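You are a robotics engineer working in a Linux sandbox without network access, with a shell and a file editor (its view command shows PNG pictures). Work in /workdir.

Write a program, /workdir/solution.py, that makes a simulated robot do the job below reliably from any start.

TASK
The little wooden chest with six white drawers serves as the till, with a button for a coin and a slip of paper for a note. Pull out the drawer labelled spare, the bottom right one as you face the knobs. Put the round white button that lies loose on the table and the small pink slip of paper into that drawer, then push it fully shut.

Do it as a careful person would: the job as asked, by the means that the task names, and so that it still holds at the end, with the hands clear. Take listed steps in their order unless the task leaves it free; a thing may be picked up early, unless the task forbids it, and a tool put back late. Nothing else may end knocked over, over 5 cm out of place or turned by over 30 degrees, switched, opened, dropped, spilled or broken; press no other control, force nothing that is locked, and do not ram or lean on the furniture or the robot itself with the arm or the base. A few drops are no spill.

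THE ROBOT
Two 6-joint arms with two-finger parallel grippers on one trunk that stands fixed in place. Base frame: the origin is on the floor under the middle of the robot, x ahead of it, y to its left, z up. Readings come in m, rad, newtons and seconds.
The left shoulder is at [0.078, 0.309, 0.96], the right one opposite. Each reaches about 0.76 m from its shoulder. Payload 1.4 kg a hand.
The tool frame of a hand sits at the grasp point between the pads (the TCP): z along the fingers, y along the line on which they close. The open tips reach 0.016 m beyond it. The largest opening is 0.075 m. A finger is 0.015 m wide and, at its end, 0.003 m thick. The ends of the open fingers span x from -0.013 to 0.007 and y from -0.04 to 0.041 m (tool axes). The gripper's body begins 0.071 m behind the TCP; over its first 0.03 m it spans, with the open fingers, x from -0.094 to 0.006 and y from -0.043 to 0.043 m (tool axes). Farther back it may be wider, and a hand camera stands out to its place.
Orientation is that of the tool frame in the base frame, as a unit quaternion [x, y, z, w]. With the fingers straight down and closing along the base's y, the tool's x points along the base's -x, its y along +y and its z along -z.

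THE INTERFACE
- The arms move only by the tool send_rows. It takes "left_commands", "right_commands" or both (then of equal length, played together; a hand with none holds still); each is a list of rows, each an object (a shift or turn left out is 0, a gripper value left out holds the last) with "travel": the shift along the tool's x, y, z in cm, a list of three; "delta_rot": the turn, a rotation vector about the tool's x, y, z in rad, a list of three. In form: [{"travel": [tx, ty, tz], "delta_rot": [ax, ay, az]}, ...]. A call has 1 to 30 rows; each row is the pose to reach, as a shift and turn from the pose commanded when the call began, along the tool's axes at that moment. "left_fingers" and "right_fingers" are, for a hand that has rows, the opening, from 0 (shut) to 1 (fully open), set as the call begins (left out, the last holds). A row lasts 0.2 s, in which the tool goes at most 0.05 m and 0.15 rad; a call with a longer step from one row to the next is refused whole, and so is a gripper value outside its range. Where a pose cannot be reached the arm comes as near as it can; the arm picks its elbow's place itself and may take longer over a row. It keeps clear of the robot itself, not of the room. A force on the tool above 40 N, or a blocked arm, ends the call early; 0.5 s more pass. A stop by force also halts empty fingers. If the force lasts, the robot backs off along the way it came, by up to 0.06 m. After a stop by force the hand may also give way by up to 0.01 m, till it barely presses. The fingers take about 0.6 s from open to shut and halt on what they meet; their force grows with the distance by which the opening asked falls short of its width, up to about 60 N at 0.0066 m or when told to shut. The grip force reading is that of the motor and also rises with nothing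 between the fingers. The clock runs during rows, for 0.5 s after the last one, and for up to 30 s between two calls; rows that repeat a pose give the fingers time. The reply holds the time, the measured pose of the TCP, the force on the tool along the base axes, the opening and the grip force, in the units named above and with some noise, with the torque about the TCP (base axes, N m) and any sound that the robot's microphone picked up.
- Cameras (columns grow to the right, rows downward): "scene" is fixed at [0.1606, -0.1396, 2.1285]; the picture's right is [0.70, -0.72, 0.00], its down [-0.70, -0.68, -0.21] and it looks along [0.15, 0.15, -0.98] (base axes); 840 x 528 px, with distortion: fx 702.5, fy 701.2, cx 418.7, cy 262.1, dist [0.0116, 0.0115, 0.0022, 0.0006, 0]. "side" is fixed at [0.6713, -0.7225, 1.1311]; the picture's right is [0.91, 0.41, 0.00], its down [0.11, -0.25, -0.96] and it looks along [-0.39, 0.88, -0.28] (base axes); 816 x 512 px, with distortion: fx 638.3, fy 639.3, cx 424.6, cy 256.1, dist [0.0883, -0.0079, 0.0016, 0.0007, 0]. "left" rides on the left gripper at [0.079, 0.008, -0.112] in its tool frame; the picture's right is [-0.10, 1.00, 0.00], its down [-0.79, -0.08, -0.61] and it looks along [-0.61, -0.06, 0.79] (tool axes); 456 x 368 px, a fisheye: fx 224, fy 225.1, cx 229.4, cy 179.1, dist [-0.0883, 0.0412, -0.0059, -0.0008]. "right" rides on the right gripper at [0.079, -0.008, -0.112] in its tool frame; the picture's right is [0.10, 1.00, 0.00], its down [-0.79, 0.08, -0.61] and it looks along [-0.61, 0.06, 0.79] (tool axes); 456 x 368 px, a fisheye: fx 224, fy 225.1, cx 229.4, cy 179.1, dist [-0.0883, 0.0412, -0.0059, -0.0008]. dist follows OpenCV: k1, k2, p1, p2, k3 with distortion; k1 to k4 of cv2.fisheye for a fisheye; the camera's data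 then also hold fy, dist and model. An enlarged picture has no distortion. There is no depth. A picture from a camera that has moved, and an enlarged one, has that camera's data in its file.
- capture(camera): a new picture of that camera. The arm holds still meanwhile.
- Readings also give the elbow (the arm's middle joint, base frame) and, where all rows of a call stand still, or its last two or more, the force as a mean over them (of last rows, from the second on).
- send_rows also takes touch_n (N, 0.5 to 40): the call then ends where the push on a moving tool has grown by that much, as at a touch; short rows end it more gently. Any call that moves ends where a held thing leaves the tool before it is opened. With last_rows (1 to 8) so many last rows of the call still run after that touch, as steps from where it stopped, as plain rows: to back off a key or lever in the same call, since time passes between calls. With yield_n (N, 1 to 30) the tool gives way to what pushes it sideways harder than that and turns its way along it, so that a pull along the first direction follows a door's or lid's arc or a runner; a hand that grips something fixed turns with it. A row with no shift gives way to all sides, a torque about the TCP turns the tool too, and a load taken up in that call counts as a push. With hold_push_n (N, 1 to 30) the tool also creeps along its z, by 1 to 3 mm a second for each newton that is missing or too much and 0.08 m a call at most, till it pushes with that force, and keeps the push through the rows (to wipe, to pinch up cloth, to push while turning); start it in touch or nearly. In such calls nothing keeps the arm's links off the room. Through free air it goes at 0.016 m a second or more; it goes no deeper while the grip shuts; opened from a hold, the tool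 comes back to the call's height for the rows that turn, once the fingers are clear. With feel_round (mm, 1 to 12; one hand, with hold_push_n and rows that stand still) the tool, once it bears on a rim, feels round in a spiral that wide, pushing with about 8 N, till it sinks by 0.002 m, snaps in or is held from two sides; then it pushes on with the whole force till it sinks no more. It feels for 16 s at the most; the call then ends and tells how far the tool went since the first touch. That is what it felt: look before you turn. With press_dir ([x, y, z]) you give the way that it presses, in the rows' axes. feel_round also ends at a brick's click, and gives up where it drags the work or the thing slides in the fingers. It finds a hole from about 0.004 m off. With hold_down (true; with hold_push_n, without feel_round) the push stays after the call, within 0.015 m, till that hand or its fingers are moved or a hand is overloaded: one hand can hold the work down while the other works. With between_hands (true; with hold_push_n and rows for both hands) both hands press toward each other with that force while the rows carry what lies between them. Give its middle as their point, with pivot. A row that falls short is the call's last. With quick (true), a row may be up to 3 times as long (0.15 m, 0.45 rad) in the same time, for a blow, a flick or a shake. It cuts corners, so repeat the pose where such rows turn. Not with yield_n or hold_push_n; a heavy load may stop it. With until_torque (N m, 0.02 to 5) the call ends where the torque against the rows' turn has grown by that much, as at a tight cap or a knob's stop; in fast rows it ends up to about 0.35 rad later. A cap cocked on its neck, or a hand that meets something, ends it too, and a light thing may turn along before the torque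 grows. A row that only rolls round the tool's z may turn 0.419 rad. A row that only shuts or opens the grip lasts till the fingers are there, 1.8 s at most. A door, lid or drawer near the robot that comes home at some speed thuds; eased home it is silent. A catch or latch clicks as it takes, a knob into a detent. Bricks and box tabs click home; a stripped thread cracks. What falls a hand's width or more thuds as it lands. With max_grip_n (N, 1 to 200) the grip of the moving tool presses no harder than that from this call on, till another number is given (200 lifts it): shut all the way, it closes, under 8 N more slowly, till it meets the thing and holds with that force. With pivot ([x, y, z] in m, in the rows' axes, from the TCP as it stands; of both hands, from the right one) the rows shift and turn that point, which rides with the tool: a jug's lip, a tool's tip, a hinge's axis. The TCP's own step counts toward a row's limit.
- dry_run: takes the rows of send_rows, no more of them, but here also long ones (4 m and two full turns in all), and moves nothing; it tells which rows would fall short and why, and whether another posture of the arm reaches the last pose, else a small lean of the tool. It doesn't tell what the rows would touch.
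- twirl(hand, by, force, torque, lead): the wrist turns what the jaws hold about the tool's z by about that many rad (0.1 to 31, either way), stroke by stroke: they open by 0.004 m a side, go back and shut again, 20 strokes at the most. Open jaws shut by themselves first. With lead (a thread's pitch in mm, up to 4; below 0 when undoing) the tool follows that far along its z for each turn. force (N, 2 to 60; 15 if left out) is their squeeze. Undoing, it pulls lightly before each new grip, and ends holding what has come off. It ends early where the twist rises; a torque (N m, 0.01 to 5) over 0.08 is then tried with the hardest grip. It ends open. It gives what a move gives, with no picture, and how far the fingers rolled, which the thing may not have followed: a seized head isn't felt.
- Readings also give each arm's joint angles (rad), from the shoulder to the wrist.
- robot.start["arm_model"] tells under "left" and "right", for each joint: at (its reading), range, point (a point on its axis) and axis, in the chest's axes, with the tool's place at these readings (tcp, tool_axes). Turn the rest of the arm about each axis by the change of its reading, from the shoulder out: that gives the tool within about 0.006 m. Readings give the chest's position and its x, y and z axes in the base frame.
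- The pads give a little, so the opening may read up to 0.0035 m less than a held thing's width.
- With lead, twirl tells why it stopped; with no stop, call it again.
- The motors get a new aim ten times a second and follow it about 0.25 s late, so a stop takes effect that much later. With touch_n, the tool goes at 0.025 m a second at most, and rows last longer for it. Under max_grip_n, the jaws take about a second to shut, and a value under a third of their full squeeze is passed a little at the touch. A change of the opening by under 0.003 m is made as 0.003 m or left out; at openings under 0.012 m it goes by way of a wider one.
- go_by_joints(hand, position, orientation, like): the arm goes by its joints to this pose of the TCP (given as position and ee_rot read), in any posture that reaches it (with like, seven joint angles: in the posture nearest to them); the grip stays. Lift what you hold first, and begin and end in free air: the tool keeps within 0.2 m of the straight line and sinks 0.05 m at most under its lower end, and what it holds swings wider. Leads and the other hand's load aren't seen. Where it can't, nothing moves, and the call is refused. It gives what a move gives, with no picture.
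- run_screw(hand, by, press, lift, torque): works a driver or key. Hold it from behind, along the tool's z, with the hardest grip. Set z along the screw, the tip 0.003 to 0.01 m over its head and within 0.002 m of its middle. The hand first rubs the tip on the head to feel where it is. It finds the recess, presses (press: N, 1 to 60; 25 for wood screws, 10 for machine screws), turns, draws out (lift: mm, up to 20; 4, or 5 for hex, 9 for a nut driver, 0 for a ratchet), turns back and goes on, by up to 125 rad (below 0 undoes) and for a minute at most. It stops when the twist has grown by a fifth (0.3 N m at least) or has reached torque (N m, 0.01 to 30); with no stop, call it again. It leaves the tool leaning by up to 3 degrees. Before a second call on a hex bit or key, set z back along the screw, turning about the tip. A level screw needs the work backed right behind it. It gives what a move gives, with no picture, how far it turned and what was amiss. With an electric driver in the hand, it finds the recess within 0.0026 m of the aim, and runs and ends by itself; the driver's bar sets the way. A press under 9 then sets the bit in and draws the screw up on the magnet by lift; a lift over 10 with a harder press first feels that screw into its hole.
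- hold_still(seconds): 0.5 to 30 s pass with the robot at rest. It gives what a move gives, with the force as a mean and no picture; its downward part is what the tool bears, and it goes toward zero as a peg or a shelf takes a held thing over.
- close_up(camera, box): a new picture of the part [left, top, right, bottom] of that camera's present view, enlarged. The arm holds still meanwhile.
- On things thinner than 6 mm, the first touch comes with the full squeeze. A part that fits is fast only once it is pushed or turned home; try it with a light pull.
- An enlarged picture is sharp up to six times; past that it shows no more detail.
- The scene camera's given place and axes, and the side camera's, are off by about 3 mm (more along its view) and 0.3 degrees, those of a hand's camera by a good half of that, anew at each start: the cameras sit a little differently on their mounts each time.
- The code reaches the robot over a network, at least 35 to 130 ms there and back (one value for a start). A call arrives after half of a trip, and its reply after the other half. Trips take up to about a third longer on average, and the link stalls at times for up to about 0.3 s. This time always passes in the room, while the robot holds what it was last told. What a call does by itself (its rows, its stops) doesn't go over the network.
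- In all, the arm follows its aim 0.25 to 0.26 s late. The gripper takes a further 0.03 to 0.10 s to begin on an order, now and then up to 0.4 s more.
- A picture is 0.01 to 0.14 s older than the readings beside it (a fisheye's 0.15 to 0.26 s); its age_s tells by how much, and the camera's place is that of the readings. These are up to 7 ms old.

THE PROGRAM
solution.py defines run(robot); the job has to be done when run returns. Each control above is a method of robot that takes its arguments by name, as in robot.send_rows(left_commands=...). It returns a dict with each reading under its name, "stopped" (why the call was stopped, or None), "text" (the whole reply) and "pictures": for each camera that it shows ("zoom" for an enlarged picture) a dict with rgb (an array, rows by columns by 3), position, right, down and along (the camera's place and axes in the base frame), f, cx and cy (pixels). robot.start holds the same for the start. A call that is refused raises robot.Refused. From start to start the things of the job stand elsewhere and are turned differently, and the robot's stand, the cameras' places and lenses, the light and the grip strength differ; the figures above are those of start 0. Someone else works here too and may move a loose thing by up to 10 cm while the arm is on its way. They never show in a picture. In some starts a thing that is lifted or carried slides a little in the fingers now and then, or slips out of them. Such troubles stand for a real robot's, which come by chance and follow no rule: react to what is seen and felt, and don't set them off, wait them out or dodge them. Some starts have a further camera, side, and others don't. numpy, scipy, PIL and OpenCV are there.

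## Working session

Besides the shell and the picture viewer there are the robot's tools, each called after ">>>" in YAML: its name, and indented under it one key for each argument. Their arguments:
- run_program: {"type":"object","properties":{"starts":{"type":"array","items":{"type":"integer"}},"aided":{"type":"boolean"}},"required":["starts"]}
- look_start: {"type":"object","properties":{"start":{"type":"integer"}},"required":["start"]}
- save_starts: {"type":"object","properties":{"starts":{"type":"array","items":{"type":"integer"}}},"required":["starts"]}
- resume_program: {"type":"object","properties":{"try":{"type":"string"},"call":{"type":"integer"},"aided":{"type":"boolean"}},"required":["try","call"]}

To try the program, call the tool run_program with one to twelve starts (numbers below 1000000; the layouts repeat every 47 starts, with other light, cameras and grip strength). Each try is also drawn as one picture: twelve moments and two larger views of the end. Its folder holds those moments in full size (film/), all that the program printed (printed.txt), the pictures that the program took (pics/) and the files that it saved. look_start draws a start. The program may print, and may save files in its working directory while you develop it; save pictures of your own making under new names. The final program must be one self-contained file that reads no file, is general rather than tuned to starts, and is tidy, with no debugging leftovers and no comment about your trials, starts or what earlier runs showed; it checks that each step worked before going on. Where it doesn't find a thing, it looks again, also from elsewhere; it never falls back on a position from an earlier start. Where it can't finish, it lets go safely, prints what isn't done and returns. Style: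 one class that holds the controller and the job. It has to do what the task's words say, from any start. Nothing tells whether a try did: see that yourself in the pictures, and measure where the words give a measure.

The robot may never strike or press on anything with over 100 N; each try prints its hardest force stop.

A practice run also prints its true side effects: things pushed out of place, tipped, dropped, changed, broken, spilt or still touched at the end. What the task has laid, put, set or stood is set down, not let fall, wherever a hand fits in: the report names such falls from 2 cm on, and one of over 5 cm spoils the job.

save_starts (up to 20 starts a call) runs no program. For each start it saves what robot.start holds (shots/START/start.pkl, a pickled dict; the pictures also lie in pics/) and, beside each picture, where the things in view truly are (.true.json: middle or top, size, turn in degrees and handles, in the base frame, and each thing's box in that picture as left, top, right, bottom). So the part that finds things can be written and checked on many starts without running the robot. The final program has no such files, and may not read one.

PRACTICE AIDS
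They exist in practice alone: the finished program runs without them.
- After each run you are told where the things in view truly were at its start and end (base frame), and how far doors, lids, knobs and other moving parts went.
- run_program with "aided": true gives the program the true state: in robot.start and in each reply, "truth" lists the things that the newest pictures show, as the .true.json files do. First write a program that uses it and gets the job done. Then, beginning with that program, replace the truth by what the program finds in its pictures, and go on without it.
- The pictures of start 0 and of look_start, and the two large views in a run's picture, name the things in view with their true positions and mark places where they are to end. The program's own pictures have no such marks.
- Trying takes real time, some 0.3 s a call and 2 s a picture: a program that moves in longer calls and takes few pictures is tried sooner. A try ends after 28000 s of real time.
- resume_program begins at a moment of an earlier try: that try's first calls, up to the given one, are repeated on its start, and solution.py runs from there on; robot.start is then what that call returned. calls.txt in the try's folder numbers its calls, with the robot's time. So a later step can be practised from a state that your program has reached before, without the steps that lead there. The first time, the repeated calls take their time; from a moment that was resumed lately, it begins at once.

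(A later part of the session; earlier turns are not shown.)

```bash
cd /workdir && wc -l dev/till.py && sed -n 1,420p dev/till.py
```

```text
1278 dev/till.py
"""Put the loose white button and the pink slip into the chest's spare drawer, and push it shut.

The right hand does the work. Poses are kept in the chest's frame: its origin is on the table under
the middle of the spare drawer's front, x to the right, y into the chest, z up. The arm's readings
are corrected by matching the chest's outlines in the pictures of the hand's camera.
"""
import functools
import itertools

import cv2
import numpy as np
from scipy.spatial.transform import Rotation

X, Y, Z = np.eye(3)

# The things of the job (m).
TABLE_Z = 0.76
CASE_LO, CASE_HI = np.array([-0.263, 0.0, 0.0]), np.array([0.055, 0.13, 0.118])
COLUMNS, ROWS = (0.0, -0.104, -0.208), (0.0, 0.056)
FACE_HALF, FACE_Y, FACE_LO, FACE_HI = 0.048, -0.0046, 0.0076, 0.0558
KNOB, KNOB_RADII = np.array([0.0, -0.0188, 0.0253]), np.array([0.0079, 0.0058, 0.0079])
INNER_HALF, WALL_TOP, FLOOR_Z, DRAWN_OUT = 0.043, 0.052, 0.010, 0.094
BUTTON, SLIP, STANDING = "button", "slip", "button on its rim"
BUTTON_RADIUS, SLIP_HALF = 0.011, np.array([0.025, 0.015])
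RIM_Z = {BUTTON: 0.004, SLIP: 0.0005, STANDING: BUTTON_RADIUS}
LEAST_GRIP = {BUTTON: 0.016, SLIP: 0.0007}

# Where the work is done: the slip is taken where it juts over the table's edge, right of the chest.
STATION_X, OVERHANG = 0.2, 0.015
SLIP_RESTS = [(x, y) for y in (-0.115, -0.08, -0.04) for x in (0.19, 0.15)]
BUTTON_RESTS = [(0.16, -0.02), (0.16, -0.05), (0.21, -0.035), (0.15, -0.11), (0.23, -0.11)]
APART = 0.052

# Places to look from: the fingertips, their heading and their pitch.
CHEST_VIEWS = [((0.0, -0.10, 0.19), 90, 20), ((0.12, -0.09, 0.17), 125, 25)]
EDGE_VIEWS = [((0.12, -0.085, 0.11), 140, 12), ((0.06, -0.085, 0.14), 130, 15)]
TABLE_VIEWS = [((0.08, -0.085, 0.15), 100, 15), ((0.18, 0.03, 0.14), 100, 40), ((-0.07, -0.06, 0.15), 130, 15),
               ((0.22, -0.1, 0.13), 80, 20), ((0.0, -0.07, 0.15), 90, 30)]
FRONT_VIEWS = [((0.08, -0.09, 0.09), 125, 30), ((0.1, -0.06, 0.12), 135, 25)]
INSIDE_VIEWS = [((0.0, -0.01, 0.15), 90, 20), ((0.02, -0.03, 0.15), 120, 20), ((0.0, -0.055, 0.13), 155, 16),
                ((0.02, -0.05, 0.12), 70, 20)]

# Ways to hold the hand over the table, the preferred ones first: heading and pitch for taking the button;
# pitch and lean for sliding things, which the fingertips grip only while they stand fairly upright.
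HEADINGS = sorted(range(-20, 181, 10), key=lambda heading: abs(heading - 108))
GRASPS = sorted(itertools.product(HEADINGS, (5, 15, 25, 35, 45)),
                key=lambda grasp: abs(grasp[0] - 108) + 2.5 * abs(grasp[1] - 18))
UPRIGHT, SLANTED = [(12, 0), (22, 0), (32, 0)], [(42, 0), (42, 10)]
LEANING = [(pitch, side * lean) for pitch, lean in ((33, 10), (20, 18), (10, 27), (3, 31), (24, 24))
           for side in (-1, 1)]

# Points on the way round the chest.
DETOURS = [(0.13, -0.07), (0.06, -0.13), (0.17, -0.12)]

# The robot.
BEAM_LO, BEAM_HI = np.array([-0.08, -0.435, 0.795]), np.array([0.167, 0.435, 0.87])
JOINTS = [0, 1, 3, 4, 5, 6]
STRETCHED = np.radians(30)
MAX_OPENING = 0.075
FIELD = np.radians(60)
TIP = np.array([0.0, 0.0, 0.016])
FINGER_PROFILE = np.array([(-0.0334, 0.0, -0.0223), (-0.0075, 0.0, 0.0156), (0.006, 0.0, 0.0156),
                           (0.006, 0.0026, 0.0156), (0.006, 0.0073, -0.011), (0.006, 0.0194, -0.04)])

# Expected errors: of the camera's mount; of the six joints and the chest's place; the joints' play.
MOUNT_SD = np.array([0.003, 0.003, 0.003, 0.0017, 0.0017, 0.0035])
OFFSET_SD = np.r_[np.radians([1.0, 1.3, 1.6, 3.0, 2.5, 3.5]), 0.012, 0.012, 0.007, np.radians(2.0)]
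PLAY_SD = np.radians([0.25, 0.25, 0.3, 0.5, 0.5, 0.6])


# ---------------------------------------------------------------- geometry

def turn(vector):
    return Rotation.from_rotvec(vector).as_matrix()


def turn_of(matrix):
    return Rotation.from_matrix(matrix).as_rotvec()


def frame(rotation=np.eye(3), origin=(0.0, 0.0, 0.0)):
    pose = np.eye(4)
    pose[:3, :3], pose[:3, 3] = rotation, origin
    return pose


def inverse(pose):
    return frame(pose[:3, :3].T, -pose[:3, :3].T @ pose[:3, 3])


def carry(pose, points):
    return np.asarray(points) @ pose[:3, :3].T + pose[:3, 3]


def shifted(pose, by):
    return frame(pose[:3, :3], pose[:3, 3] + by)


def nudged(pose, change):
    """The pose after a turn and a shift (six numbers) in its own axes."""
    return pose @ frame(turn(change[:3]), change[3:])


def unit(vectors):
    return vectors / (np.linalg.norm(vectors, axis=-1, keepdims=True) + 1e-12)


def between(first, last, step, angle=0.11):
    """Poses on the straight way from first (left out) to last, at most step and angle apart."""
    shift, spin = last[:3, 3] - first[:3, 3], turn_of(last[:3, :3] @ first[:3, :3].T)
    count = int(max(1, np.ceil(np.linalg.norm(shift) / step), np.ceil(np.linalg.norm(spin) / angle)))
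    return [frame(turn(spin * k / count) @ first[:3, :3], first[:3, 3] + shift * k / count)
            for k in range(1, count + 1)]


def through(poses, step, angle=0.11):
    """Poses along the straight legs that join these, the first one left out."""
    return [pose for first, last in zip(poses, poses[1:]) for pose in between(first, last, step, angle)]


def hand_pose(tips, heading, pitch, roll=0.0, lean=0.0):
    """The pose with the fingertips at tips. In degrees: the fingers swing from straight down by
    pitch toward heading (90 is toward the chest), lean to its left, and roll about their length."""
    heading, pitch, roll, lean = np.radians([heading, pitch, roll, lean])
    rotation = turn(Z * heading) @ turn(X * lean) @ turn(-Y * pitch) @ np.diag([-1.0, 1.0, -1.0]) @ turn(Z * roll)
    return frame(rotation, np.asarray(tips, float) - rotation @ TIP)


def touch_pose(point, heading, pitch, lean=0.0):
    """As hand_pose, with the lowest edge of the fingertips at the point."""
    pose = hand_pose(point, heading, pitch, 0.0, lean)
    return shifted(pose, pose[:3, :2] @ ((0.006, 0.003) * np.sign(pose[2, :2].round(3))))


def release_pose(thing, place, pitch):
    """The pose in which the held thing touches down near this place."""
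    height, roll = (0.007, 0) if thing == BUTTON else (0.024, 90)
    return hand_pose(place + Z * height, 90, pitch, roll)


def approach(pose, distance=0.04):
    """The poses by which the hand comes to this one along its fingers."""
    return [shifted(pose, -pose[:3, 2] * back) for back in (distance, distance / 2, 0.0)]


def spaced(corners, step):
    """Points along a path with these corners, at most step apart."""
    return np.array([corners[0]] + [pose[:2, 3] for pose in through([frame(origin=(*c, 0.0)) for c in corners], step)])


@functools.lru_cache
def hand_points(opening):
    """Points on the right hand's surface, in tool axes."""
    points = []
    depths = (0.016, 0.008, 0.0, -0.01, -0.02, -0.03, -0.04, -0.05, -0.06)
    backs = (-0.006, -0.014, -0.02, -0.028, -0.037, -0.046, -0.058, -0.088, -0.097)
    for z, back in zip(depths, backs):
        outer = opening / 2 + np.interp(-z, (-0.016, 0.01, 0.053), (0.003, 0.0085, 0.026))
        points += [(x, y, z) for x in np.linspace(back, 0.006, 3 + int(-back / 0.012)) for y in (-outer, outer)]
        points += [(x, y * opening, z) for x in (back, 0.006) for y in ((-0.5, 0.5) if z >= 0 else (-0.5, 0.0, 0.5))]
    for z, half in ((-0.06, opening / 2 + 0.027), (-0.073, max(0.043, opening / 2 + 0.027)), (-0.092, 0.043)):
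        points += [(x, y, z) for x in np.linspace(-0.097, 0.006, 7) for y in np.linspace(-half, half, 6)]
    points += [(-0.044 + 0.03 * np.cos(a), 0.03 * np.sin(a), z)
               for a in np.arange(8) * np.pi / 4 for z in (-0.12, -0.15, -0.18)]
    points += [(x, -0.008, -0.116) for x in (0.0, 0.02, 0.04, 0.06)]
    points += [(x, y, z) for x, z in ((0.071, -0.119), (0.09, -0.103), (0.103, -0.122), (0.085, -0.138))
               for y in (-0.021, 0.005)]
    return np.array(points)


@functools.lru_cache
def chest_boxes(drawn):
    """Low and high corners of boxes round the case, the spare drawer's face and walls, and the knobs."""
    boxes = [(CASE_LO + Y * FACE_Y, CASE_HI),
             ((-FACE_HALF, FACE_Y - drawn, 0.0), (FACE_HALF, 0.003 - drawn, FACE_HI)),
             ((-FACE_HALF, -drawn, 0.0), (-INNER_HALF, 0.01, WALL_TOP)),
             ((INNER_HALF, -drawn, 0.0), (FACE_HALF, 0.01, WALL_TOP))]
    for x, z in itertools.product(COLUMNS, ROWS):
        centre = KNOB + (x, -drawn if x == z == 0 else 0.0, z)
        boxes.append((centre - KNOB_RADII, centre + (KNOB_RADII[0], FACE_Y - KNOB[1], KNOB_RADII[2])))
    return np.array(boxes)


def box_distance(points, boxes):
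    """The least distance of any point from any box; below zero inside one."""
    boxes = np.asarray(boxes)
    outside = np.maximum(boxes[:, None, 0] - points, points - boxes[:, None, 1])
    return (np.linalg.norm(np.maximum(outside, 0), axis=-1) + np.minimum(outside.max(-1), 0)).min()


def behind_box(points, eye, low, high):
    """Which points lie in the box or behind it, seen from eye."""
    rays = points - eye
    rays = np.where(np.abs(rays) < 1e-9, 1e-9, rays)
    first, second = (low - eye) / rays, (high - eye) / rays
    enter, leave = np.minimum(first, second).max(-1), np.maximum(first, second).min(-1)
    return (enter < leave) & (enter < 1) & (leave > 0)


def behind_hand(points, eye, opening):
    """Which points the fingers or the gripper's body hide from the hand's camera (all in tool axes)."""
    hidden = np.zeros(points.shape[:-1], bool)
    reach = np.linalg.norm(points - eye, axis=-1)
    rays = unit(points - eye)
    for distance in np.arange(0.07, 0.16, 0.005):
        x, y, z = np.moveaxis(eye + rays * distance, -1, 0)
        out = np.abs(y) - opening / 2
        finger = ((z < 0.019) & (z > -0.06) & (x < 0.009 + np.clip(-0.3 * z, 0, 0.01)) & (x > np.minimum(z, 0) - 0.018)
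                  & (out > -0.0025) & (out < 0.005 + 0.3 * (0.016 - z)))
        hidden |= (finger | (z < -0.053) & (x < 0.02) & (np.abs(y) < 0.065)) & (distance < reach)
    return hidden


# ---------------------------------------------------------------- outlines
# An outline is an array with a row for each point: its place, the edge's direction there, and the
# direction toward the edge's lighter side (zero where that depends on the light).

def straight_edge(first, last, lighter, step=0.006):
    first, last = np.array(first, float), np.array(last, float)
    count = max(2, int(np.linalg.norm(last - first) / step))
    return [(first + (last - first) * (k + 0.5) / count, unit(last - first), lighter) for k in range(count)]


def finger_outline(opening):
    edges = []
    for side in (-1, 1):
        corners = (FINGER_PROFILE + Y * opening / 2) * (1, side, 1)
        for first, last, lighter in zip(corners, corners[1:], (-side * Y, -side * Y, Z, side * Y, side * Y)):
            edges += straight_edge(first, last, lighter, 0.0025)
    return np.array(edges)


def drawer_outline(eye, place):
    """The face and the knob of the drawer that is shifted by place from the shut spare one."""
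    eye, near = eye - place, FACE_HALF - 0.003
    edges = straight_edge((-near, FACE_Y, FACE_LO), (near, FACE_Y, FACE_LO), Z)
    if place[2] == 0 or eye[2] < FACE_HI + 0.03:
        edges += straight_edge((-near, FACE_Y, FACE_HI), (near, FACE_Y, FACE_HI), -Z)
    for side in (-1, 1):
        x = side * FACE_HALF
        y = FACE_Y if (eye[0] - x) * side < 0 else 0.0
        edges += straight_edge((x, y, FACE_LO + 0.002), (x, y, FACE_HI - 0.002), -side * X, 0.004)
    view = unit((eye - KNOB) / KNOB_RADII)
    across = unit(np.cross(view, Z))
    upward = np.cross(view, across)
    for angle in np.arange(12) * np.pi / 6:
        radius = (across * np.cos(angle) + upward * np.sin(angle)) * KNOB_RADII
        point = KNOB + radius
        x, _, z = point + (point - eye) * (FACE_Y - point[1]) / (point[1] - eye[1])
        if FACE_LO + 0.002 < z < FACE_HI - 0.003 and abs(x) < near and np.hypot(x, z - KNOB[2]) > 0.005:
            edges.append((point, unit((upward * np.cos(angle) - across * np.sin(angle)) * KNOB_RADII), unit(radius)))
    return [(point + place, along, lighter) for point, along, lighter in edges]


def chest_outline(eye, drawn):
    """The edges of the chest that show from eye, apart from those of the spare drawer."""
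    edges = []
    for x, z in list(itertools.product(COLUMNS, ROWS))[1:]:
        edges += drawer_outline(eye, np.array([x, 0.0, z]))
    (left, _, _), (right, back, top) = CASE_LO, CASE_HI
    if eye[2] > top + 0.015:
        edges += straight_edge((left, 0, top), (right, 0, top), Y)
    if eye[2] > top + 0.04:
        edges += straight_edge((left, back, top), (right, back, top), 0 * Y, 0.01)
        if eye[0] < right - 0.01:
            edges += straight_edge((right, 0, top), (right, back, top), 0 * X)
    if eye[0] > right + 0.025:
        edges += straight_edge((right, 0, 0), (right, back, 0), Z, 0.004)
        edges += straight_edge((right, back, 0), (right, back, top), 0 * Y)
    edges = np.array(edges)
    if drawn == 0:
        return np.concatenate([edges, drawer_outline(eye, np.zeros(3))])
    return edges[~behind_box(edges[:, 0], eye, (-0.052, -drawn - 0.026, 0.004), (0.052, -0.003, 0.057))]


def flat_outline(thing, angle):
    """Points on the rim of the button or the slip as it lies, and the outward directions there."""
    if thing != SLIP:
        angles = np.arange(24) * np.pi / 12
        outward = np.c_[np.cos(angles), np.sin(angles)]
        return outward * BUTTON_RADIUS, outward
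    rim = [((side, along), (side, 0)) for side in (-1, 1) for along in np.linspace(-0.7, 0.7, 5)]
    rim += [((along, side), (0, side)) for side in (-1, 1) for along in np.linspace(-0.82, 0.82, 7)]
    rim, spin = np.array(rim), turn(Z * angle)[:2, :2]
    return (rim[:, 0] * SLIP_HALF) @ spin.T, rim[:, 1] @ spin.T


def standing_outline(angle, ray):
    """As flat_outline, for a button that stands on its rim along angle: its outline as seen along the ray,
    on the level plane through its middle."""
    along, across = turn(Z * angle)[:2, :2].T
    rim, outward = flat_outline(BUTTON, 0.0)
    slant = np.c_[along, -ray[:2] / ray[2]]
    outward = unit(outward @ np.linalg.inv(slant))
    return rim @ slant.T + 0.0016 * np.tanh(4 * outward @ across)[:, None] * across, outward


# ---------------------------------------------------------------- pictures

def camera_pose(picture):
    axes = np.array([picture["right"], picture["down"], picture["along"]]).T
    return frame(Rotation.from_matrix(axes).as_matrix(), picture["position"])


def project(picture, local):
    """Pixels of points that are given in the camera's axes."""
    x, y, z = np.moveaxis(local, -1, 0)
    d = picture.get("dist")
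    if picture.get("model") == "fisheye":
        r = np.hypot(x, y) + 1e-9
        t = np.minimum(np.arctan2(r, z), 1.5)
        k = t * (1 + d[0] * t**2 + d[1] * t**4 + d[2] * t**6 + d[3] * t**8) / r
        x, y = x * k, y * k
    else:
        x, y = x / np.maximum(z, 1e-3), y / np.maximum(z, 1e-3)
        if d is not None:
            r2 = np.minimum(x * x + y * y, 1.5)
            k = 1 + d[0] * r2 + d[1] * r2**2 + d[4] * r2**3
            x, y = (x * k + 2 * d[2] * x * y + d[3] * (r2 + 2 * x * x),
                    y * k + 2 * d[3] * x * y + d[2] * (r2 + 2 * y * y))
    return np.stack([picture["cx"] + picture["f"] * x, picture["cy"] + picture.get("fy", picture["f"]) * y], -1)


def sample(image, pixels):
    """Values of a float image at these pixels; NaN outside it."""
    pixels = np.clip(pixels, -9, 9999).astype(np.float32)
    return cv2.remap(image, pixels[..., 0], pixels[..., 1], cv2.INTER_LINEAR,
                     borderMode=cv2.BORDER_CONSTANT, borderValue=(np.nan,) * 3)


def lightness(picture, weights, blur):
    return cv2.GaussianBlur(picture["rgb"].astype(np.float32) @ np.float32(weights) + 10, (0, 0), blur)


def log_colours(picture, blur):
    return np.log(cv2.GaussianBlur(picture["rgb"].astype(np.float32), (0, 0), blur) + 12)


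def colours_at(picture, camera, points, blur=0.6):
    """Logarithms of red, green and blue at these points."""
    return sample(log_colours(picture, blur), project(picture, carry(inverse(camera), points)))


def level_grid(low, high, z, cell):
    x, y = np.meshgrid(np.arange(low[0], high[0], cell), np.arange(low[1], high[1], cell))
    return np.stack([x, y, np.full_like(x, z)], -1)


def outline_in_picture(picture, camera, outline):
    """An outline's pixels, its normals toward the lighter side, and where that side is known."""
    points, along, lighter = outline.transpose(1, 0, 2)
    view = inverse(camera)
    pixels = project(picture, carry(view, points))
    along = unit(project(picture, carry(view, points + 1e-3 * along)) - pixels)
    normals = np.c_[-along[:, 1], along[:, 0]]
    side = ((project(picture, carry(view, points + 1e-3 * lighter)) - pixels) * normals).sum(1)
    return pixels, normals * np.where(side < 0, -1, 1)[:, None], lighter.any(1)


def edge_strength(image, pixels, reach, signed):
    """How well the image rises from pixels - reach to pixels + reach, at most 1."""
    high, low = sample(image, pixels + reach), sample(image, pixels - reach)
    rise = np.nan_to_num(10 * (high - low) / (high + low))
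    return np.clip(np.where(signed, rise, 0.5 * np.abs(rise)), -1, 1)


def nearest_edges(image, pixels, normals, signed, reach):
    """For each pixel, how far along its normal the best step in the image lies, and whether there is one."""
    steps = np.arange(-reach, reach + 0.01, 0.25)
    track = pixels[:, None] + steps[None, :, None] * normals[:, None]
    rise = np.nan_to_num(sample(image, track + 0.8 * normals[:, None]) - sample(image, track - 0.8 * normals[:, None]))
    level = np.nan_to_num(sample(image, track), nan=1e3).mean(1, keepdims=True)
    rise = np.where(signed[:, None], rise, np.abs(rise)) / level
    peak = np.zeros_like(rise)
    peak[:, 1:-1] = rise[:, 1:-1] * ((rise[:, 1:-1] >= rise[:, :-2]) & (rise[:, 1:-1] >= rise[:, 2:]))
    best = (np.sqrt(np.maximum(peak, 0)) * np.exp(-0.5 * (steps / reach) ** 2)).argmax(1)
    return steps[best], peak[np.arange(len(best)), best] > 0.03


def fit_outline(picture, weights, outline, camera, prior, change):
    """Refine a guess at the camera's error, so that the outline falls on the picture's edges.
    Returns the share of the outline that does, the error and its spread."""
    stiffness, nudges = np.linalg.inv(prior), 1e-5 * np.eye(6)[:, None]
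    per_mm = picture["f"] * 1e-3 / np.median(carry(inverse(camera), outline[:, 0])[:, 2])
    for reach in (5.0, 4.0, 3.0, 2.0, 1.5, 1.5):
        image, moved = lightness(picture, weights, max(0.8, 0.2 * reach * per_mm)), nudged(camera, change)
        pixels, normals, signed = outline_in_picture(picture, moved, outline)
        misses, found = nearest_edges(image, pixels, normals, signed, reach * per_mm + 1)
        local = carry(inverse(moved), outline[:, 0])
        drift = project(picture, local - np.cross(nudges[..., :3], local) - nudges[..., 3:]) - pixels
        rates = (drift * normals).sum(-1).T / 1e-5
        noise, step = max(0.5, 0.25 * reach * per_mm), np.zeros(6)
        for _ in range(6):
            left = misses - rates @ step
            trust = found / (noise**2 + left**2) / 8
            normal = rates.T @ (rates * trust[:, None]) + stiffness
            step = np.linalg.solve(normal, rates.T @ (trust * misses) - stiffness @ change)
        change = change + step
    return (found & (np.abs(left) < max(1.0, 0.8 * per_mm))).mean(), change, np.linalg.inv(normal)


def rough_camera_errors(picture, outline, camera, prior):
    """A few good guesses at the camera's error, by a random search that narrows down."""
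    local = carry(inverse(camera), outline[:, 0])
    per_mm = picture["f"] * 1e-3 / np.median(local[:, 2])
    _, normals, signed = outline_in_picture(picture, camera, outline)
    random = np.random.default_rng(0)
    guesses, spread = np.zeros((1, 6)), 1.5 * prior
    for width, best in ((4.0, 400), (3.0, 100), (2.0, 40), (1.5, 5)):
        guesses = np.repeat(guesses, 4000 // len(guesses), 0) + random.multivariate_normal(np.zeros(6), spread, 4000)
        image = lightness(picture, (0, 0.25, 1), max(1.0, 0.6 * width * per_mm))
        pixels = project(picture, local - np.cross(guesses[:, None, :3], local) - guesses[:, None, 3:])
        scores = edge_strength(image, pixels, width * per_mm * normals, signed).mean(1)
        guesses, spread = guesses[np.argsort(-scores)[:best]], prior * (width / 14) ** 2
    return guesses


def chest_in_picture(picture):
    """Find the chest's top in a fixed camera's picture: a smooth oblong with an edge all round.
    Returns how well it fits, and x, y and yaw of the chest's frame, with the knobs toward the robot."""
```

```bash
cd /workdir && sed -n 420,860p dev/till.py
```

```text
    Returns how well it fits, and x, y and yaw of the chest's frame, with the knobs toward the robot."""
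    cell, half = 0.003, 0.6
    length, width = np.round((CASE_HI - CASE_LO)[:2] / cell).astype(int).tolist()
    grid = level_grid((-half, -half), (half, half), 0.0, cell)
    middle = np.array([0.42, 0.0, TABLE_Z + CASE_HI[2]])
    top, found = colours_at(picture, camera_pose(picture), grid + middle), []

    def edges(view, along, apart):
        step = np.nan_to_num(np.roll(view, -1, 0) - np.roll(view, 1, 0))
        strength = cv2.blur(np.minimum(5 * np.linalg.norm(cv2.blur(step, (9, 1)), axis=2), 1), (along - 8, 1))
        return np.roll(strength, apart // 2, 0) + np.roll(strength, -(apart // 2), 0)

    for yaw in np.radians(np.arange(-179.0, 0.0, 2.0)):
        spin = cv2.getRotationMatrix2D((half / cell, half / cell), np.degrees(yaw), 1)
        view = cv2.warpAffine(top, spin, top.shape[1::-1], borderValue=(np.nan,) * 3)
        rough = sum(weight * np.linalg.norm(np.roll(view, 1, axis) - np.roll(view, -1, axis), axis=2)
                    for axis, weight in ((0, 1.7), (1, 3.3)))
        rough = cv2.blur(np.minimum(np.nan_to_num(rough, nan=1), 1), (length - 8, width - 8))
        score = 0.3 * edges(view, length, width) + 0.2 * edges(view.transpose(1, 0, 2), width, length).T - 0.7 * rough
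        score = cv2.GaussianBlur(score, (0, 0), 0.6) * (np.linalg.norm(grid, axis=2) < 0.35)
        place = middle + turn(Z * yaw) @ (grid.reshape(-1, 3)[score.argmax()] - (CASE_LO + CASE_HI) / 2)
        found.append((score.max(), place[0], place[1], yaw))
    return max(found)


def match_flat(view, outlines, cell):
    """The best place of a thing that is lighter than its ground, in a plan view of log colours, given its
    outline for each angle. Returns how much of its rim shows, its row and column, and its angle."""
    reach = cell + 0.0009
    pad = int((max(np.abs(points).max() for points, _ in outlines.values()) + reach) / cell) + 1
    padded = np.pad(view, ((pad, pad), (pad, pad), (0, 0)), constant_values=np.nan).transpose(2, 0, 1).copy()
    height, width = view.shape[:2]

    def window(offset):
        column, row = pad + np.round(offset / cell).astype(int)
        return padded[:, row:row + height, column:column + width]

    found = []
    for angle, (points, outward) in outlines.items():
        rises = np.array([(window(point - reach * normal) - window(point + reach * normal)).max(0)
                          for point, normal in zip(points, outward)])
        score = np.nansum(np.tanh(rises / 0.25), 0) / np.maximum(np.isfinite(rises).sum(0), 0.8 * len(points))
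        score = cv2.GaussianBlur(score, (0, 0), 0.35 * reach / cell)
        found.append((score.max(), *np.unravel_index(score.argmax(), score.shape), angle))
    return max(found)


class Till:
    """The controller of the right arm, and the job."""

    def __init__(self, robot):
        self.robot, self.reading = robot, robot.start
        self.troubles = (RuntimeError, robot.Refused)
        model = robot.start["arm_model"]["right"]
        trunk = frame(np.array(robot.start["chest axes"]).T, robot.start["chest position"])
        self.home = np.array(model["at"])[JOINTS]
        self.limits = np.array(model["range"])[JOINTS]
        self.pivots = carry(trunk, np.array(model["point"])[JOINTS])
        self.axes = unit(np.array(model["axis"])[JOINTS] @ trunk[:3, :3].T)
        self.tool = trunk @ frame(Rotation.from_matrix(np.array(model["tool_axes"]).T).as_matrix(), model["tcp"])
        self.lens = robot.start["pictures"]["right"]
        self.mount = inverse(self.read_pose()) @ camera_pose(self.lens)
        self.aim = self.read_pose()
        self.state = self.spread = self.seen_at = None
        self.drawn, self.seen_shut = 0.0, False
        self.edge = -1.0
        self.held, self.load = None, np.zeros((0, 3))
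        self.spots = dict.fromkeys(RIM_Z)
        self.stowed = set()

    # ------------------------------------------------------------ the arm's model

    def joints(self):
        return np.array(self.reading["right_joint angles"])[JOINTS]

    def opening(self):
        return self.reading["right_grip_width"]

    def read_pose(self, hand="right"):
        return frame(Rotation.from_quat(self.reading[hand + "_ee_rot"]).as_matrix(), self.reading[hand + "_position"])

    def forward(self, joints):
        """The tool's pose, and the joints' pivots and axes, in the base frame."""
        pose, pivots, axes = np.eye(4), [], []
        for axis, pivot, rotation in zip(self.axes, self.pivots, turn(self.axes * (joints - self.home)[:, None])):
            pivots.append(pose[:3, :3] @ pivot + pose[:3, 3])
            axes.append(pose[:3, :3] @ axis)
            pose = pose @ frame(rotation, pivot - rotation @ pivot)
        return pose @ self.tool, np.array(pivots), np.array(axes)

    def reset_calibration(self, x, y, yaw):
        """The state holds six joint offsets, the chest's x, y, z and yaw, and the play of the six joints."""
        self.state = np.r_[np.zeros(6), x, y, TABLE_Z, yaw, np.zeros(6)]
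        self.spread = np.diag(np.r_[OFFSET_SD, PLAY_SD] ** 2)
        self.seen_at = self.joints()

    def chest(self, state=None):
        state = self.state if state is None else state
        return frame(turn(Z * state[9]), state[6:9])

    def fading(self, joints):
        """What is left of the play that was last seen, once the arm has moved to these joints."""
        return np.exp(-np.linalg.norm(joints - self.seen_at) / 0.5)

    def true_joints(self, joints, state=None):
        state = self.state if state is None else state
        return joints + state[:6] + state[10:] * self.fading(joints)

    def pose(self, state=None):
        """Where the right hand truly is."""
        joints = self.joints()
        error = self.forward(self.true_joints(joints, state))[0] @ inverse(self.forward(joints)[0])
        return inverse(self.chest(state)) @ error @ self.read_pose()

    def tips(self):
        return carry(self.pose(), TIP)

    def solve(self, goal, joints):
        """The joint readings near these that put the hand at goal, and how far they fall short."""
        goal = self.chest() @ goal
        for _ in range(30):
            pose, pivots, axes = self.forward(self.true_joints(joints))
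            error = np.r_[goal[:3, 3] - pose[:3, 3], 0.2 * turn_of(goal[:3, :3] @ pose[:3, :3].T)]
            if np.linalg.norm(error) < 5e-5:
                break
            jacobian = np.vstack([np.cross(axes, pose[:3, 3] - pivots).T, 0.2 * axes.T])
            step = jacobian.T @ np.linalg.solve(jacobian @ jacobian.T + 1e-4 * np.eye(6), error)
            joints = np.clip(joints + step * min(1, 0.5 / np.abs(step).max()), *self.limits.T)
        return joints, np.linalg.norm(error)

    def slack(self, poses, spare=0.07):
        """How much room the arm has in the worst of these poses before it is too stretched to move finely.
        Minus infinity unless it takes them all with some spare angle, and its wrist off the robot's beam."""
        joints, bend = self.home, np.pi
        for pose in poses:
            joints, short = self.solve(pose, joints)
            if short > 5e-4 or np.any(np.abs(self.limits - joints[:, None]) < spare) \
                    or box_distance(self.forward(joints)[1][3:], [(BEAM_LO, BEAM_HI)]) < 0.065:
                return -np.inf
            bend = min(bend, joints[2])
        return 0.035 * (bend - STRETCHED)

    def within_reach(self, poses, spare=0.07):
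        return self.slack(poses, spare) > -np.inf

    def clearance(self, poses, opening, boxes=None):
        """How far the hand and its load stay from the chest, the table and the robot's beam."""
        hand = hand_points(round(opening, 3))
        boxes = chest_boxes(self.drawn) if boxes is None else boxes
        points = np.array([carry(pose, np.r_[hand, self.load]) for pose in poses])
        body = points[:, :len(hand)][:, hand[:, 2] < -0.025].reshape(-1, 3)
        points = points.reshape(-1, 3)
        return min(box_distance(points, boxes), box_distance(body, [((-1, self.edge, -0.04), (1, 1, 0))]) - 0.008,
                   box_distance(carry(self.chest(), points), [(BEAM_LO, BEAM_HI)]) - 0.008)

    def roomiest(self, ways, opening, enough, least, boxes=None):
        """Of these lists of poses, the first with enough room for the hand and the arm, or else the one
        with the most. None where even that is under least."""
        tight = []
        for way in ways:
            room = self.clearance(way, opening, boxes)
            if room >= enough and self.slack(way) >= enough:
                return way
            tight.append((room, way))
        best = None
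        for room, way in sorted(tight, key=lambda entry: -entry[0]):
            if room > least and (room := min(room, self.slack(way))) > least:
                best, least = way, room
        return best

    # ------------------------------------------------------------ moving

    def play(self, hand, steps, **options):
        rows = [{"travel": (100 * step[:3, 3]).tolist(), "delta_rot": turn_of(step[:3, :3]).tolist()} for step in steps]
        self.reading = self.robot.send_rows(**{hand + "_commands": rows}, **options)
        return self.reading["stopped"]

    def send(self, poses, opening=None, **options):
        """Play a row for each pose, as steps from where the hand is. Returns why it stopped, if it did."""
        joints = self.solve(self.pose(), self.joints())[0]
        origin, steps = inverse(self.forward(joints)[0]), []
        for pose in poses:
            joints = self.solve(pose, joints)[0]
            steps.append(origin @ self.forward(joints)[0])
        if opening is not None:
            options = {"right_fingers": opening / MAX_OPENING, "max_grip_n": 200, **options}
        stopped = self.play("right", steps, **options)
        self.aim = self.read_pose() if stopped else self.aim @ steps[-1]
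        return stopped

    def glide(self, goal, step=0.025, **options):
        poses = between(self.pose(), goal, step)
        while len(poses) > 30:
            stopped = self.send(poses[:30], **options)
            if stopped:
                return stopped
            poses = between(self.pose(), goal, step)
        return self.send(poses, **options)

    def settle(self, goal, within=0.001):
        """In free air, correct for the joints' sag and friction till the hand is at the goal."""
        for _ in range(4):
            miss = inverse(self.pose()) @ goal
            if np.linalg.norm(miss[:3, 3]) < within and np.linalg.norm(turn_of(miss[:3, :3])) < 15 * within:
                break
            self.glide(goal)
        self.aim = self.read_pose()

    def touch_down(self, goal, press):
        """Come along the fingers to the goal, and sink till the hand is held up by about press. The hand
        keeps going one way, since the joints stick for a stretch wherever they turn round."""
        for back in (0.018, 0.008):
            self.glide(shifted(goal, -back * unit(goal[:3, 2] - Z)), 0.005)
        self.aim = self.read_pose()
        for _ in range(3):
            lower = shifted(goal, Z * (min(0.0, self.pose()[2, 3] - goal[2, 3]) - press))
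            if self.glide(lower, 0.003) or self.pose()[2, 3] - lower[2, 3] > press / 2:
                break

    def strain(self):
        """Since the hand was last free: the pose that it would spring to if nothing held it back."""
        return self.pose() @ inverse(self.read_pose()) @ self.aim

    def relax(self, by):
        """Move off a contact by this much, and let go of the strain in the soft joints first."""
        here = self.pose()
        eased = here @ inverse(self.strain()) @ here
        self.send(between(here, eased, 0.008) + between(eased, shifted(eased, by), 0.008))

    def grip(self, opening, **options):
        return self.send([self.pose()] * 3, opening, **options)

    def route(self, goal, width):
        """The corners of the lowest way to the goal that keeps clear of the chest, or else of the roomiest."""
        start = self.pose()
        ends = [(carry(pose, TIP), self.clearance([pose], width) - 0.002) for pose in (start, goal)]
        joints = (self.joints() + self.solve(goal, self.home)[0]) / 2
        halfway = (inverse(self.chest()) @ self.forward(self.true_joints(joints))[0])[:3, :3]
        middle = tuple((ends[0][0] + ends[1][0])[:2] / 2)
        routes = []
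        for height, detour in itertools.product((0.0, 0.05, 0.08, 0.11, 0.14), (None, middle, *DETOURS)):
            corners = [shifted(pose, Z * max(0.0, height - tips[2])) for pose, (tips, _) in zip((start, goal), ends)]
            if detour:
                level = max(carry(pose, TIP)[2] for pose in corners)
                corners.insert(1, frame(halfway, (*detour, level) - halfway @ TIP))
            poses = through([start, *corners, goal], 0.012)
            rooms = np.array([self.clearance([pose], width) for pose in poses])
            wanted = [min(0.018, *(room + 0.25 * np.linalg.norm(carry(pose, TIP) - tips) for tips, room in ends))
                      for pose in poses]
            if np.all(rooms > np.minimum(wanted, 0.004) - 0.002) and self.within_reach([*poses[2::3], goal], 0.0):
                routes.append((np.min(rooms - wanted), [*corners, goal]))
                if routes[-1][0] >= 0:
                    break
        if not routes:
            raise RuntimeError("the hand has no free way")
        return max(routes, key=lambda route: route[0])[1]

    def follow(self, corners, **options):
        """Glide from corner to corner. Returns why the hand stopped, if it did."""
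        for last, pose in zip([self.pose(), *corners], corners):
            if not np.allclose(pose, last, atol=1e-3) and (stopped := self.glide(pose, **options)):
                return stopped
        return None

    def travel(self, goal, opening=None):
        """Go to a pose in free air. Where an opening is given, the fingers are at their narrower one on the way."""
        on_way = None if opening is None or opening > self.opening() else opening
        width = self.opening() if on_way is None else on_way
        stopped = self.follow(self.route(goal, width), opening=on_way)
        if stopped and "force" not in stopped:
            stopped = self.follow(self.route(goal, width), opening=on_way)
        if stopped:
            raise RuntimeError("the hand was stopped on its way")
        if opening is not None and abs(self.opening() - opening) > 0.0008:
            if abs(self.opening() - opening) < 0.004:
                self.grip(min(opening + 0.008, MAX_OPENING))
            self.grip(opening)

    def swing_aside(self, hand, place):
        """Move a hand at its height, without any calibration, to a place (x, y) in the base frame."""
        here = self.read_pose(hand)
        goal = frame(here[:3, :3], (*place, here[2, 3]))
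        self.play(hand, [inverse(here) @ pose for pose in between(here, goal, 0.03)])

    # ------------------------------------------------------------ seeing

    def camera(self, state=None):
        return self.pose(state) @ self.mount

    def capture(self, camera):
        return self.robot.capture(camera=camera)["pictures"][camera]

    def zoom(self, points, margin):
        """An enlarged picture of the hand's camera round these points."""
        pixels = project(self.lens, carry(inverse(self.camera()), points))
        height, width = self.lens["rgb"].shape[:2]
        low = np.clip(pixels.min(0) - margin, (30, 5), (width - 90, height - 65))
        high = np.clip(pixels.max(0) + margin, low + 60, (width - 30, height - 5))
        return self.robot.close_up(camera="right", box=[int(v) for v in (*low, *high)])["pictures"]["zoom"]

    def fit_fingers(self, picture):
        """Correct the camera's place on the hand by where the fingers show in its picture."""
        outline, prior = finger_outline(self.opening()), np.diag(MOUNT_SD**2)
        share, change, _ = max((fit_outline(picture, (1, 0, 0), outline, self.mount, prior, np.r_[0, 0, 0, x, y, 0])
                                for x in (-0.002, 0.002) for y in (-0.002, 0.002)), key=lambda fit: fit[0])
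        if share > 0.6:
            self.mount = nudged(self.mount, change)
        return share > 0.6

    def in_sight(self, picture, camera, outline):
        """The part of an outline that lies in the picture and is not behind the hand."""
        local = carry(inverse(camera), outline[:, 0])
        pixels = project(picture, local)
        return outline[~behind_hand(carry(self.mount, local), self.mount[:3, 3], self.opening()) & (local[:, 2] > 0.03)
                       & (pixels > 4).all(1) & (pixels < np.array(picture["rgb"].shape[1::-1]) - 5).all(1)]

    def take_bearings(self):
        """Match the chest's outlines in the hand's camera, and update the calibration (a Kalman filter)."""
        self.reading = self.robot.hold_still(seconds=0.5)
        keep = np.r_[np.ones(10), np.full(6, self.fading(self.joints()))]
        self.state, self.seen_at = self.state * keep, self.joints()
        self.spread = self.spread * np.outer(keep, keep) + np.diag((1 - keep**2) * np.r_[OFFSET_SD, PLAY_SD] ** 2)
        camera = self.camera()
        changes = [inverse(camera) @ self.camera(self.state + step) for step in 1e-5 * np.eye(16)]
        slopes = np.array([np.r_[turn_of(change[:3, :3]), change[:3, 3]] for change in changes]).T / 1e-5
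        prior = slopes @ self.spread @ slopes.T
        corners = list(itertools.product((CASE_LO[0], CASE_HI[0]), (-0.02, 0.05), (0.0, CASE_HI[2])))
        picture = self.zoom(corners, 8 + 2 * self.lens["f"] * np.sqrt(prior[0, 0] + prior[1, 1]))
        share, change, spread = self.match_chest(picture, camera, prior)
        if share < 0.55:
            return False
        gain, goal = self.spread @ slopes.T @ np.linalg.inv(prior), nudged(camera, change)
        for _ in range(3):
            miss = inverse(self.camera()) @ goal
            self.state = self.state + gain @ np.r_[turn_of(miss[:3, :3]), miss[:3, 3]]
        self.spread = self.spread - gain @ (prior - spread) @ gain.T
        return True

    def face_chest(self):
        """Take bearings where the hand must not go on without them."""
        if not self.take_bearings():
            self.chest_may_have_moved()
            if not self.take_bearings():
                raise RuntimeError("the chest is not where it was")

    def match_chest(self, picture, camera, prior):
        """The best fit of the chest's outline: the share of it found, the camera's error and its spread."""
        def outline_for(change):
            moved = nudged(camera, change)
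            return self.in_sight(picture, moved, chest_outline(moved[:3, 3], self.drawn))

        best = (0.0, np.zeros(6), prior)
        outline = outline_for(best[1])
        if len(outline) >= 60:
            for guess in rough_camera_errors(picture, outline, camera, prior):
                outline = outline_for(guess)
                if len(outline) >= 60:
                    fit = fit_outline(picture, (0, 0.25, 1), outline, camera, prior, guess)
                    best = max(best, fit, key=lambda fit: fit[0])
        return best

    def chest_may_have_moved(self):
        self.spread = self.spread + np.diag(np.r_[np.zeros(6), 0.003, 0.003, 0.0, 0.012, np.zeros(6)] ** 2)

    def hidden(self, points, ground=0.0):
        """Which points over the table, or over the drawer's floor, the hand's camera cannot see."""
        camera = self.camera()
        hidden = behind_hand(carry(inverse(self.pose()), points), self.mount[:3, 3], self.opening())
        hidden |= unit(points - camera[:3, 3]) @ camera[:3, 2] < np.cos(FIELD)
        case, *boxes = chest_boxes(self.drawn)
        if ground < FLOOR_Z:
            boxes += [case, np.array([(-FACE_HALF, -self.drawn, 0.0), (FACE_HALF, 0.01, WALL_TOP)])]
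        else:
            boxes += [(case[0] + Z * (ROWS[1] + FACE_LO), case[1])]
        for low, high in boxes:
            hidden |= behind_box(points, camera[:3, 3], low - 0.001, high + 0.001)
        return hidden

    def shows(self, thing, spot):
        """Whether the thing would show well at this spot."""
        rim = flat_outline(thing, spot[2])[0]
        rim = np.c_[spot[:2] + rim + 0.003 * unit(rim), np.full(len(rim), RIM_Z[thing])]
        return self.hidden(rim).mean() < 0.2 and unit(self.camera()[:3, 3] - rim.mean(0))[2] > 0.4

    def plan_view(self, picture, low, high, cell, ground=0.0, height=0.0):
        """A level patch as the hand's camera sees it: its points, and log colours with NaN where hidden."""
        grid, camera = level_grid(low, high, ground + height, cell), self.camera()
        per_cell = picture["f"] * cell / np.linalg.norm(grid.mean((0, 1)) - camera[:3, 3])
        view = colours_at(picture, camera, grid, max(0.5, 0.4 * per_cell))
        view[self.hidden(grid, ground)] = np.nan
        return grid, view

    def match_thing(self, thing, picture, low, high, ground, cell, angles, least):
        """The spot (x, y, angle) within these bounds where at least this share of the thing's rim shows, or None."""
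        grid, view = self.plan_view(picture, low, high, cell, ground, RIM_Z[thing])
        ray = grid.mean((0, 1)) - self.camera()[:3, 3]
        if unit(ray)[2] > -0.3 and thing == STANDING:
            return None
        outlines = {angle: standing_outline(angle, ray) if thing == STANDING else flat_outline(thing, angle)
                    for angle in ([0.0] if thing == BUTTON else np.radians(angles))}
        score, row, column, angle = match_flat(view, outlines, cell)
        return np.r_[grid[row, column, :2], angle % np.pi] if score > least else None

    def look_at(self, thing, spot):
        """Measure a thing that should lie near the spot in an enlarged picture; None if it is not there."""
        half = {BUTTON: 0.03, SLIP: 0.048, STANDING: 0.04}[thing]
        low, high = spot[:2] - half, spot[:2] + half
        picture = self.zoom([(x, y, RIM_Z[thing]) for x in (low[0], high[0]) for y in (low[1], high[1])], 3)
        spot = self.match_thing(thing, picture, low, high, 0.0, 0.001, np.arange(0, 180, 6), 0.65)
        if spot is None:
            return None
        low, high = spot[:2] - half + 0.012, spot[:2] + half - 0.012
        angles = np.degrees(spot[2]) + np.arange(-4.5, 5, 1.5)
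        return self.match_thing(thing, picture, low, high, 0.0, 0.0004, angles, 0.8)

    def measure_edge(self, picture, x, low, high):
        """How clearly the table's front edge shows near x, for each y in steps from low to high."""
        _, view = self.plan_view(picture, (x - 0.08, low - 0.002), (x + 0.08, high + 0.002), 0.0005)
        step = np.nan_to_num(view[6:] - view[:-6])
        strength = np.tanh(np.linalg.norm(cv2.blur(step, (40, 1)), axis=2) / 0.4)
        rows, columns = np.indices(strength.shape, np.float32)
        lines = [sample(strength, np.stack([columns, rows + slope * (columns - columns.mean())], -1))
                 for slope in np.linspace(-0.04, 0.04, 9)]
        return low - 0.0005 + 0.0005 * np.arange(len(strength)), np.nan_to_num(lines).mean(2).max(0)

    def measure_drawer(self):
        """How far the spare drawer stands out, by its face and knob; None where they do not show."""
        camera = self.camera()
        picture = self.zoom(list(itertools.product((-0.05, 0.05), (-0.125, 0.0), (0.0, 0.06))), 5)
        per_mm = picture["f"] * 1e-3 / np.linalg.norm(camera[:3, 3] - KNOB)
        image, found = log_colours(picture, max(0.8, 0.4 * per_mm)), []
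        for drawn in np.arange(-0.003, 0.1, 0.0005):
            outline = self.in_sight(picture, camera, np.array(drawer_outline(camera[:3, 3], -Y * drawn)))
            if len(outline) > 25:
                pixels, normals, _ = outline_in_picture(picture, camera, outline)
                near, far = sample(image, np.array([pixels - 0.8 * per_mm * normals, pixels + 0.8 * per_mm * normals]))
                found.append((np.tanh(np.linalg.norm(np.nan_to_num(near - far), axis=1) / 0.4).mean(), drawn))
        score, drawn = max(found, default=(0.0, None))
        return drawn if score > 0.5 else None

    def look_from(self, view):
```

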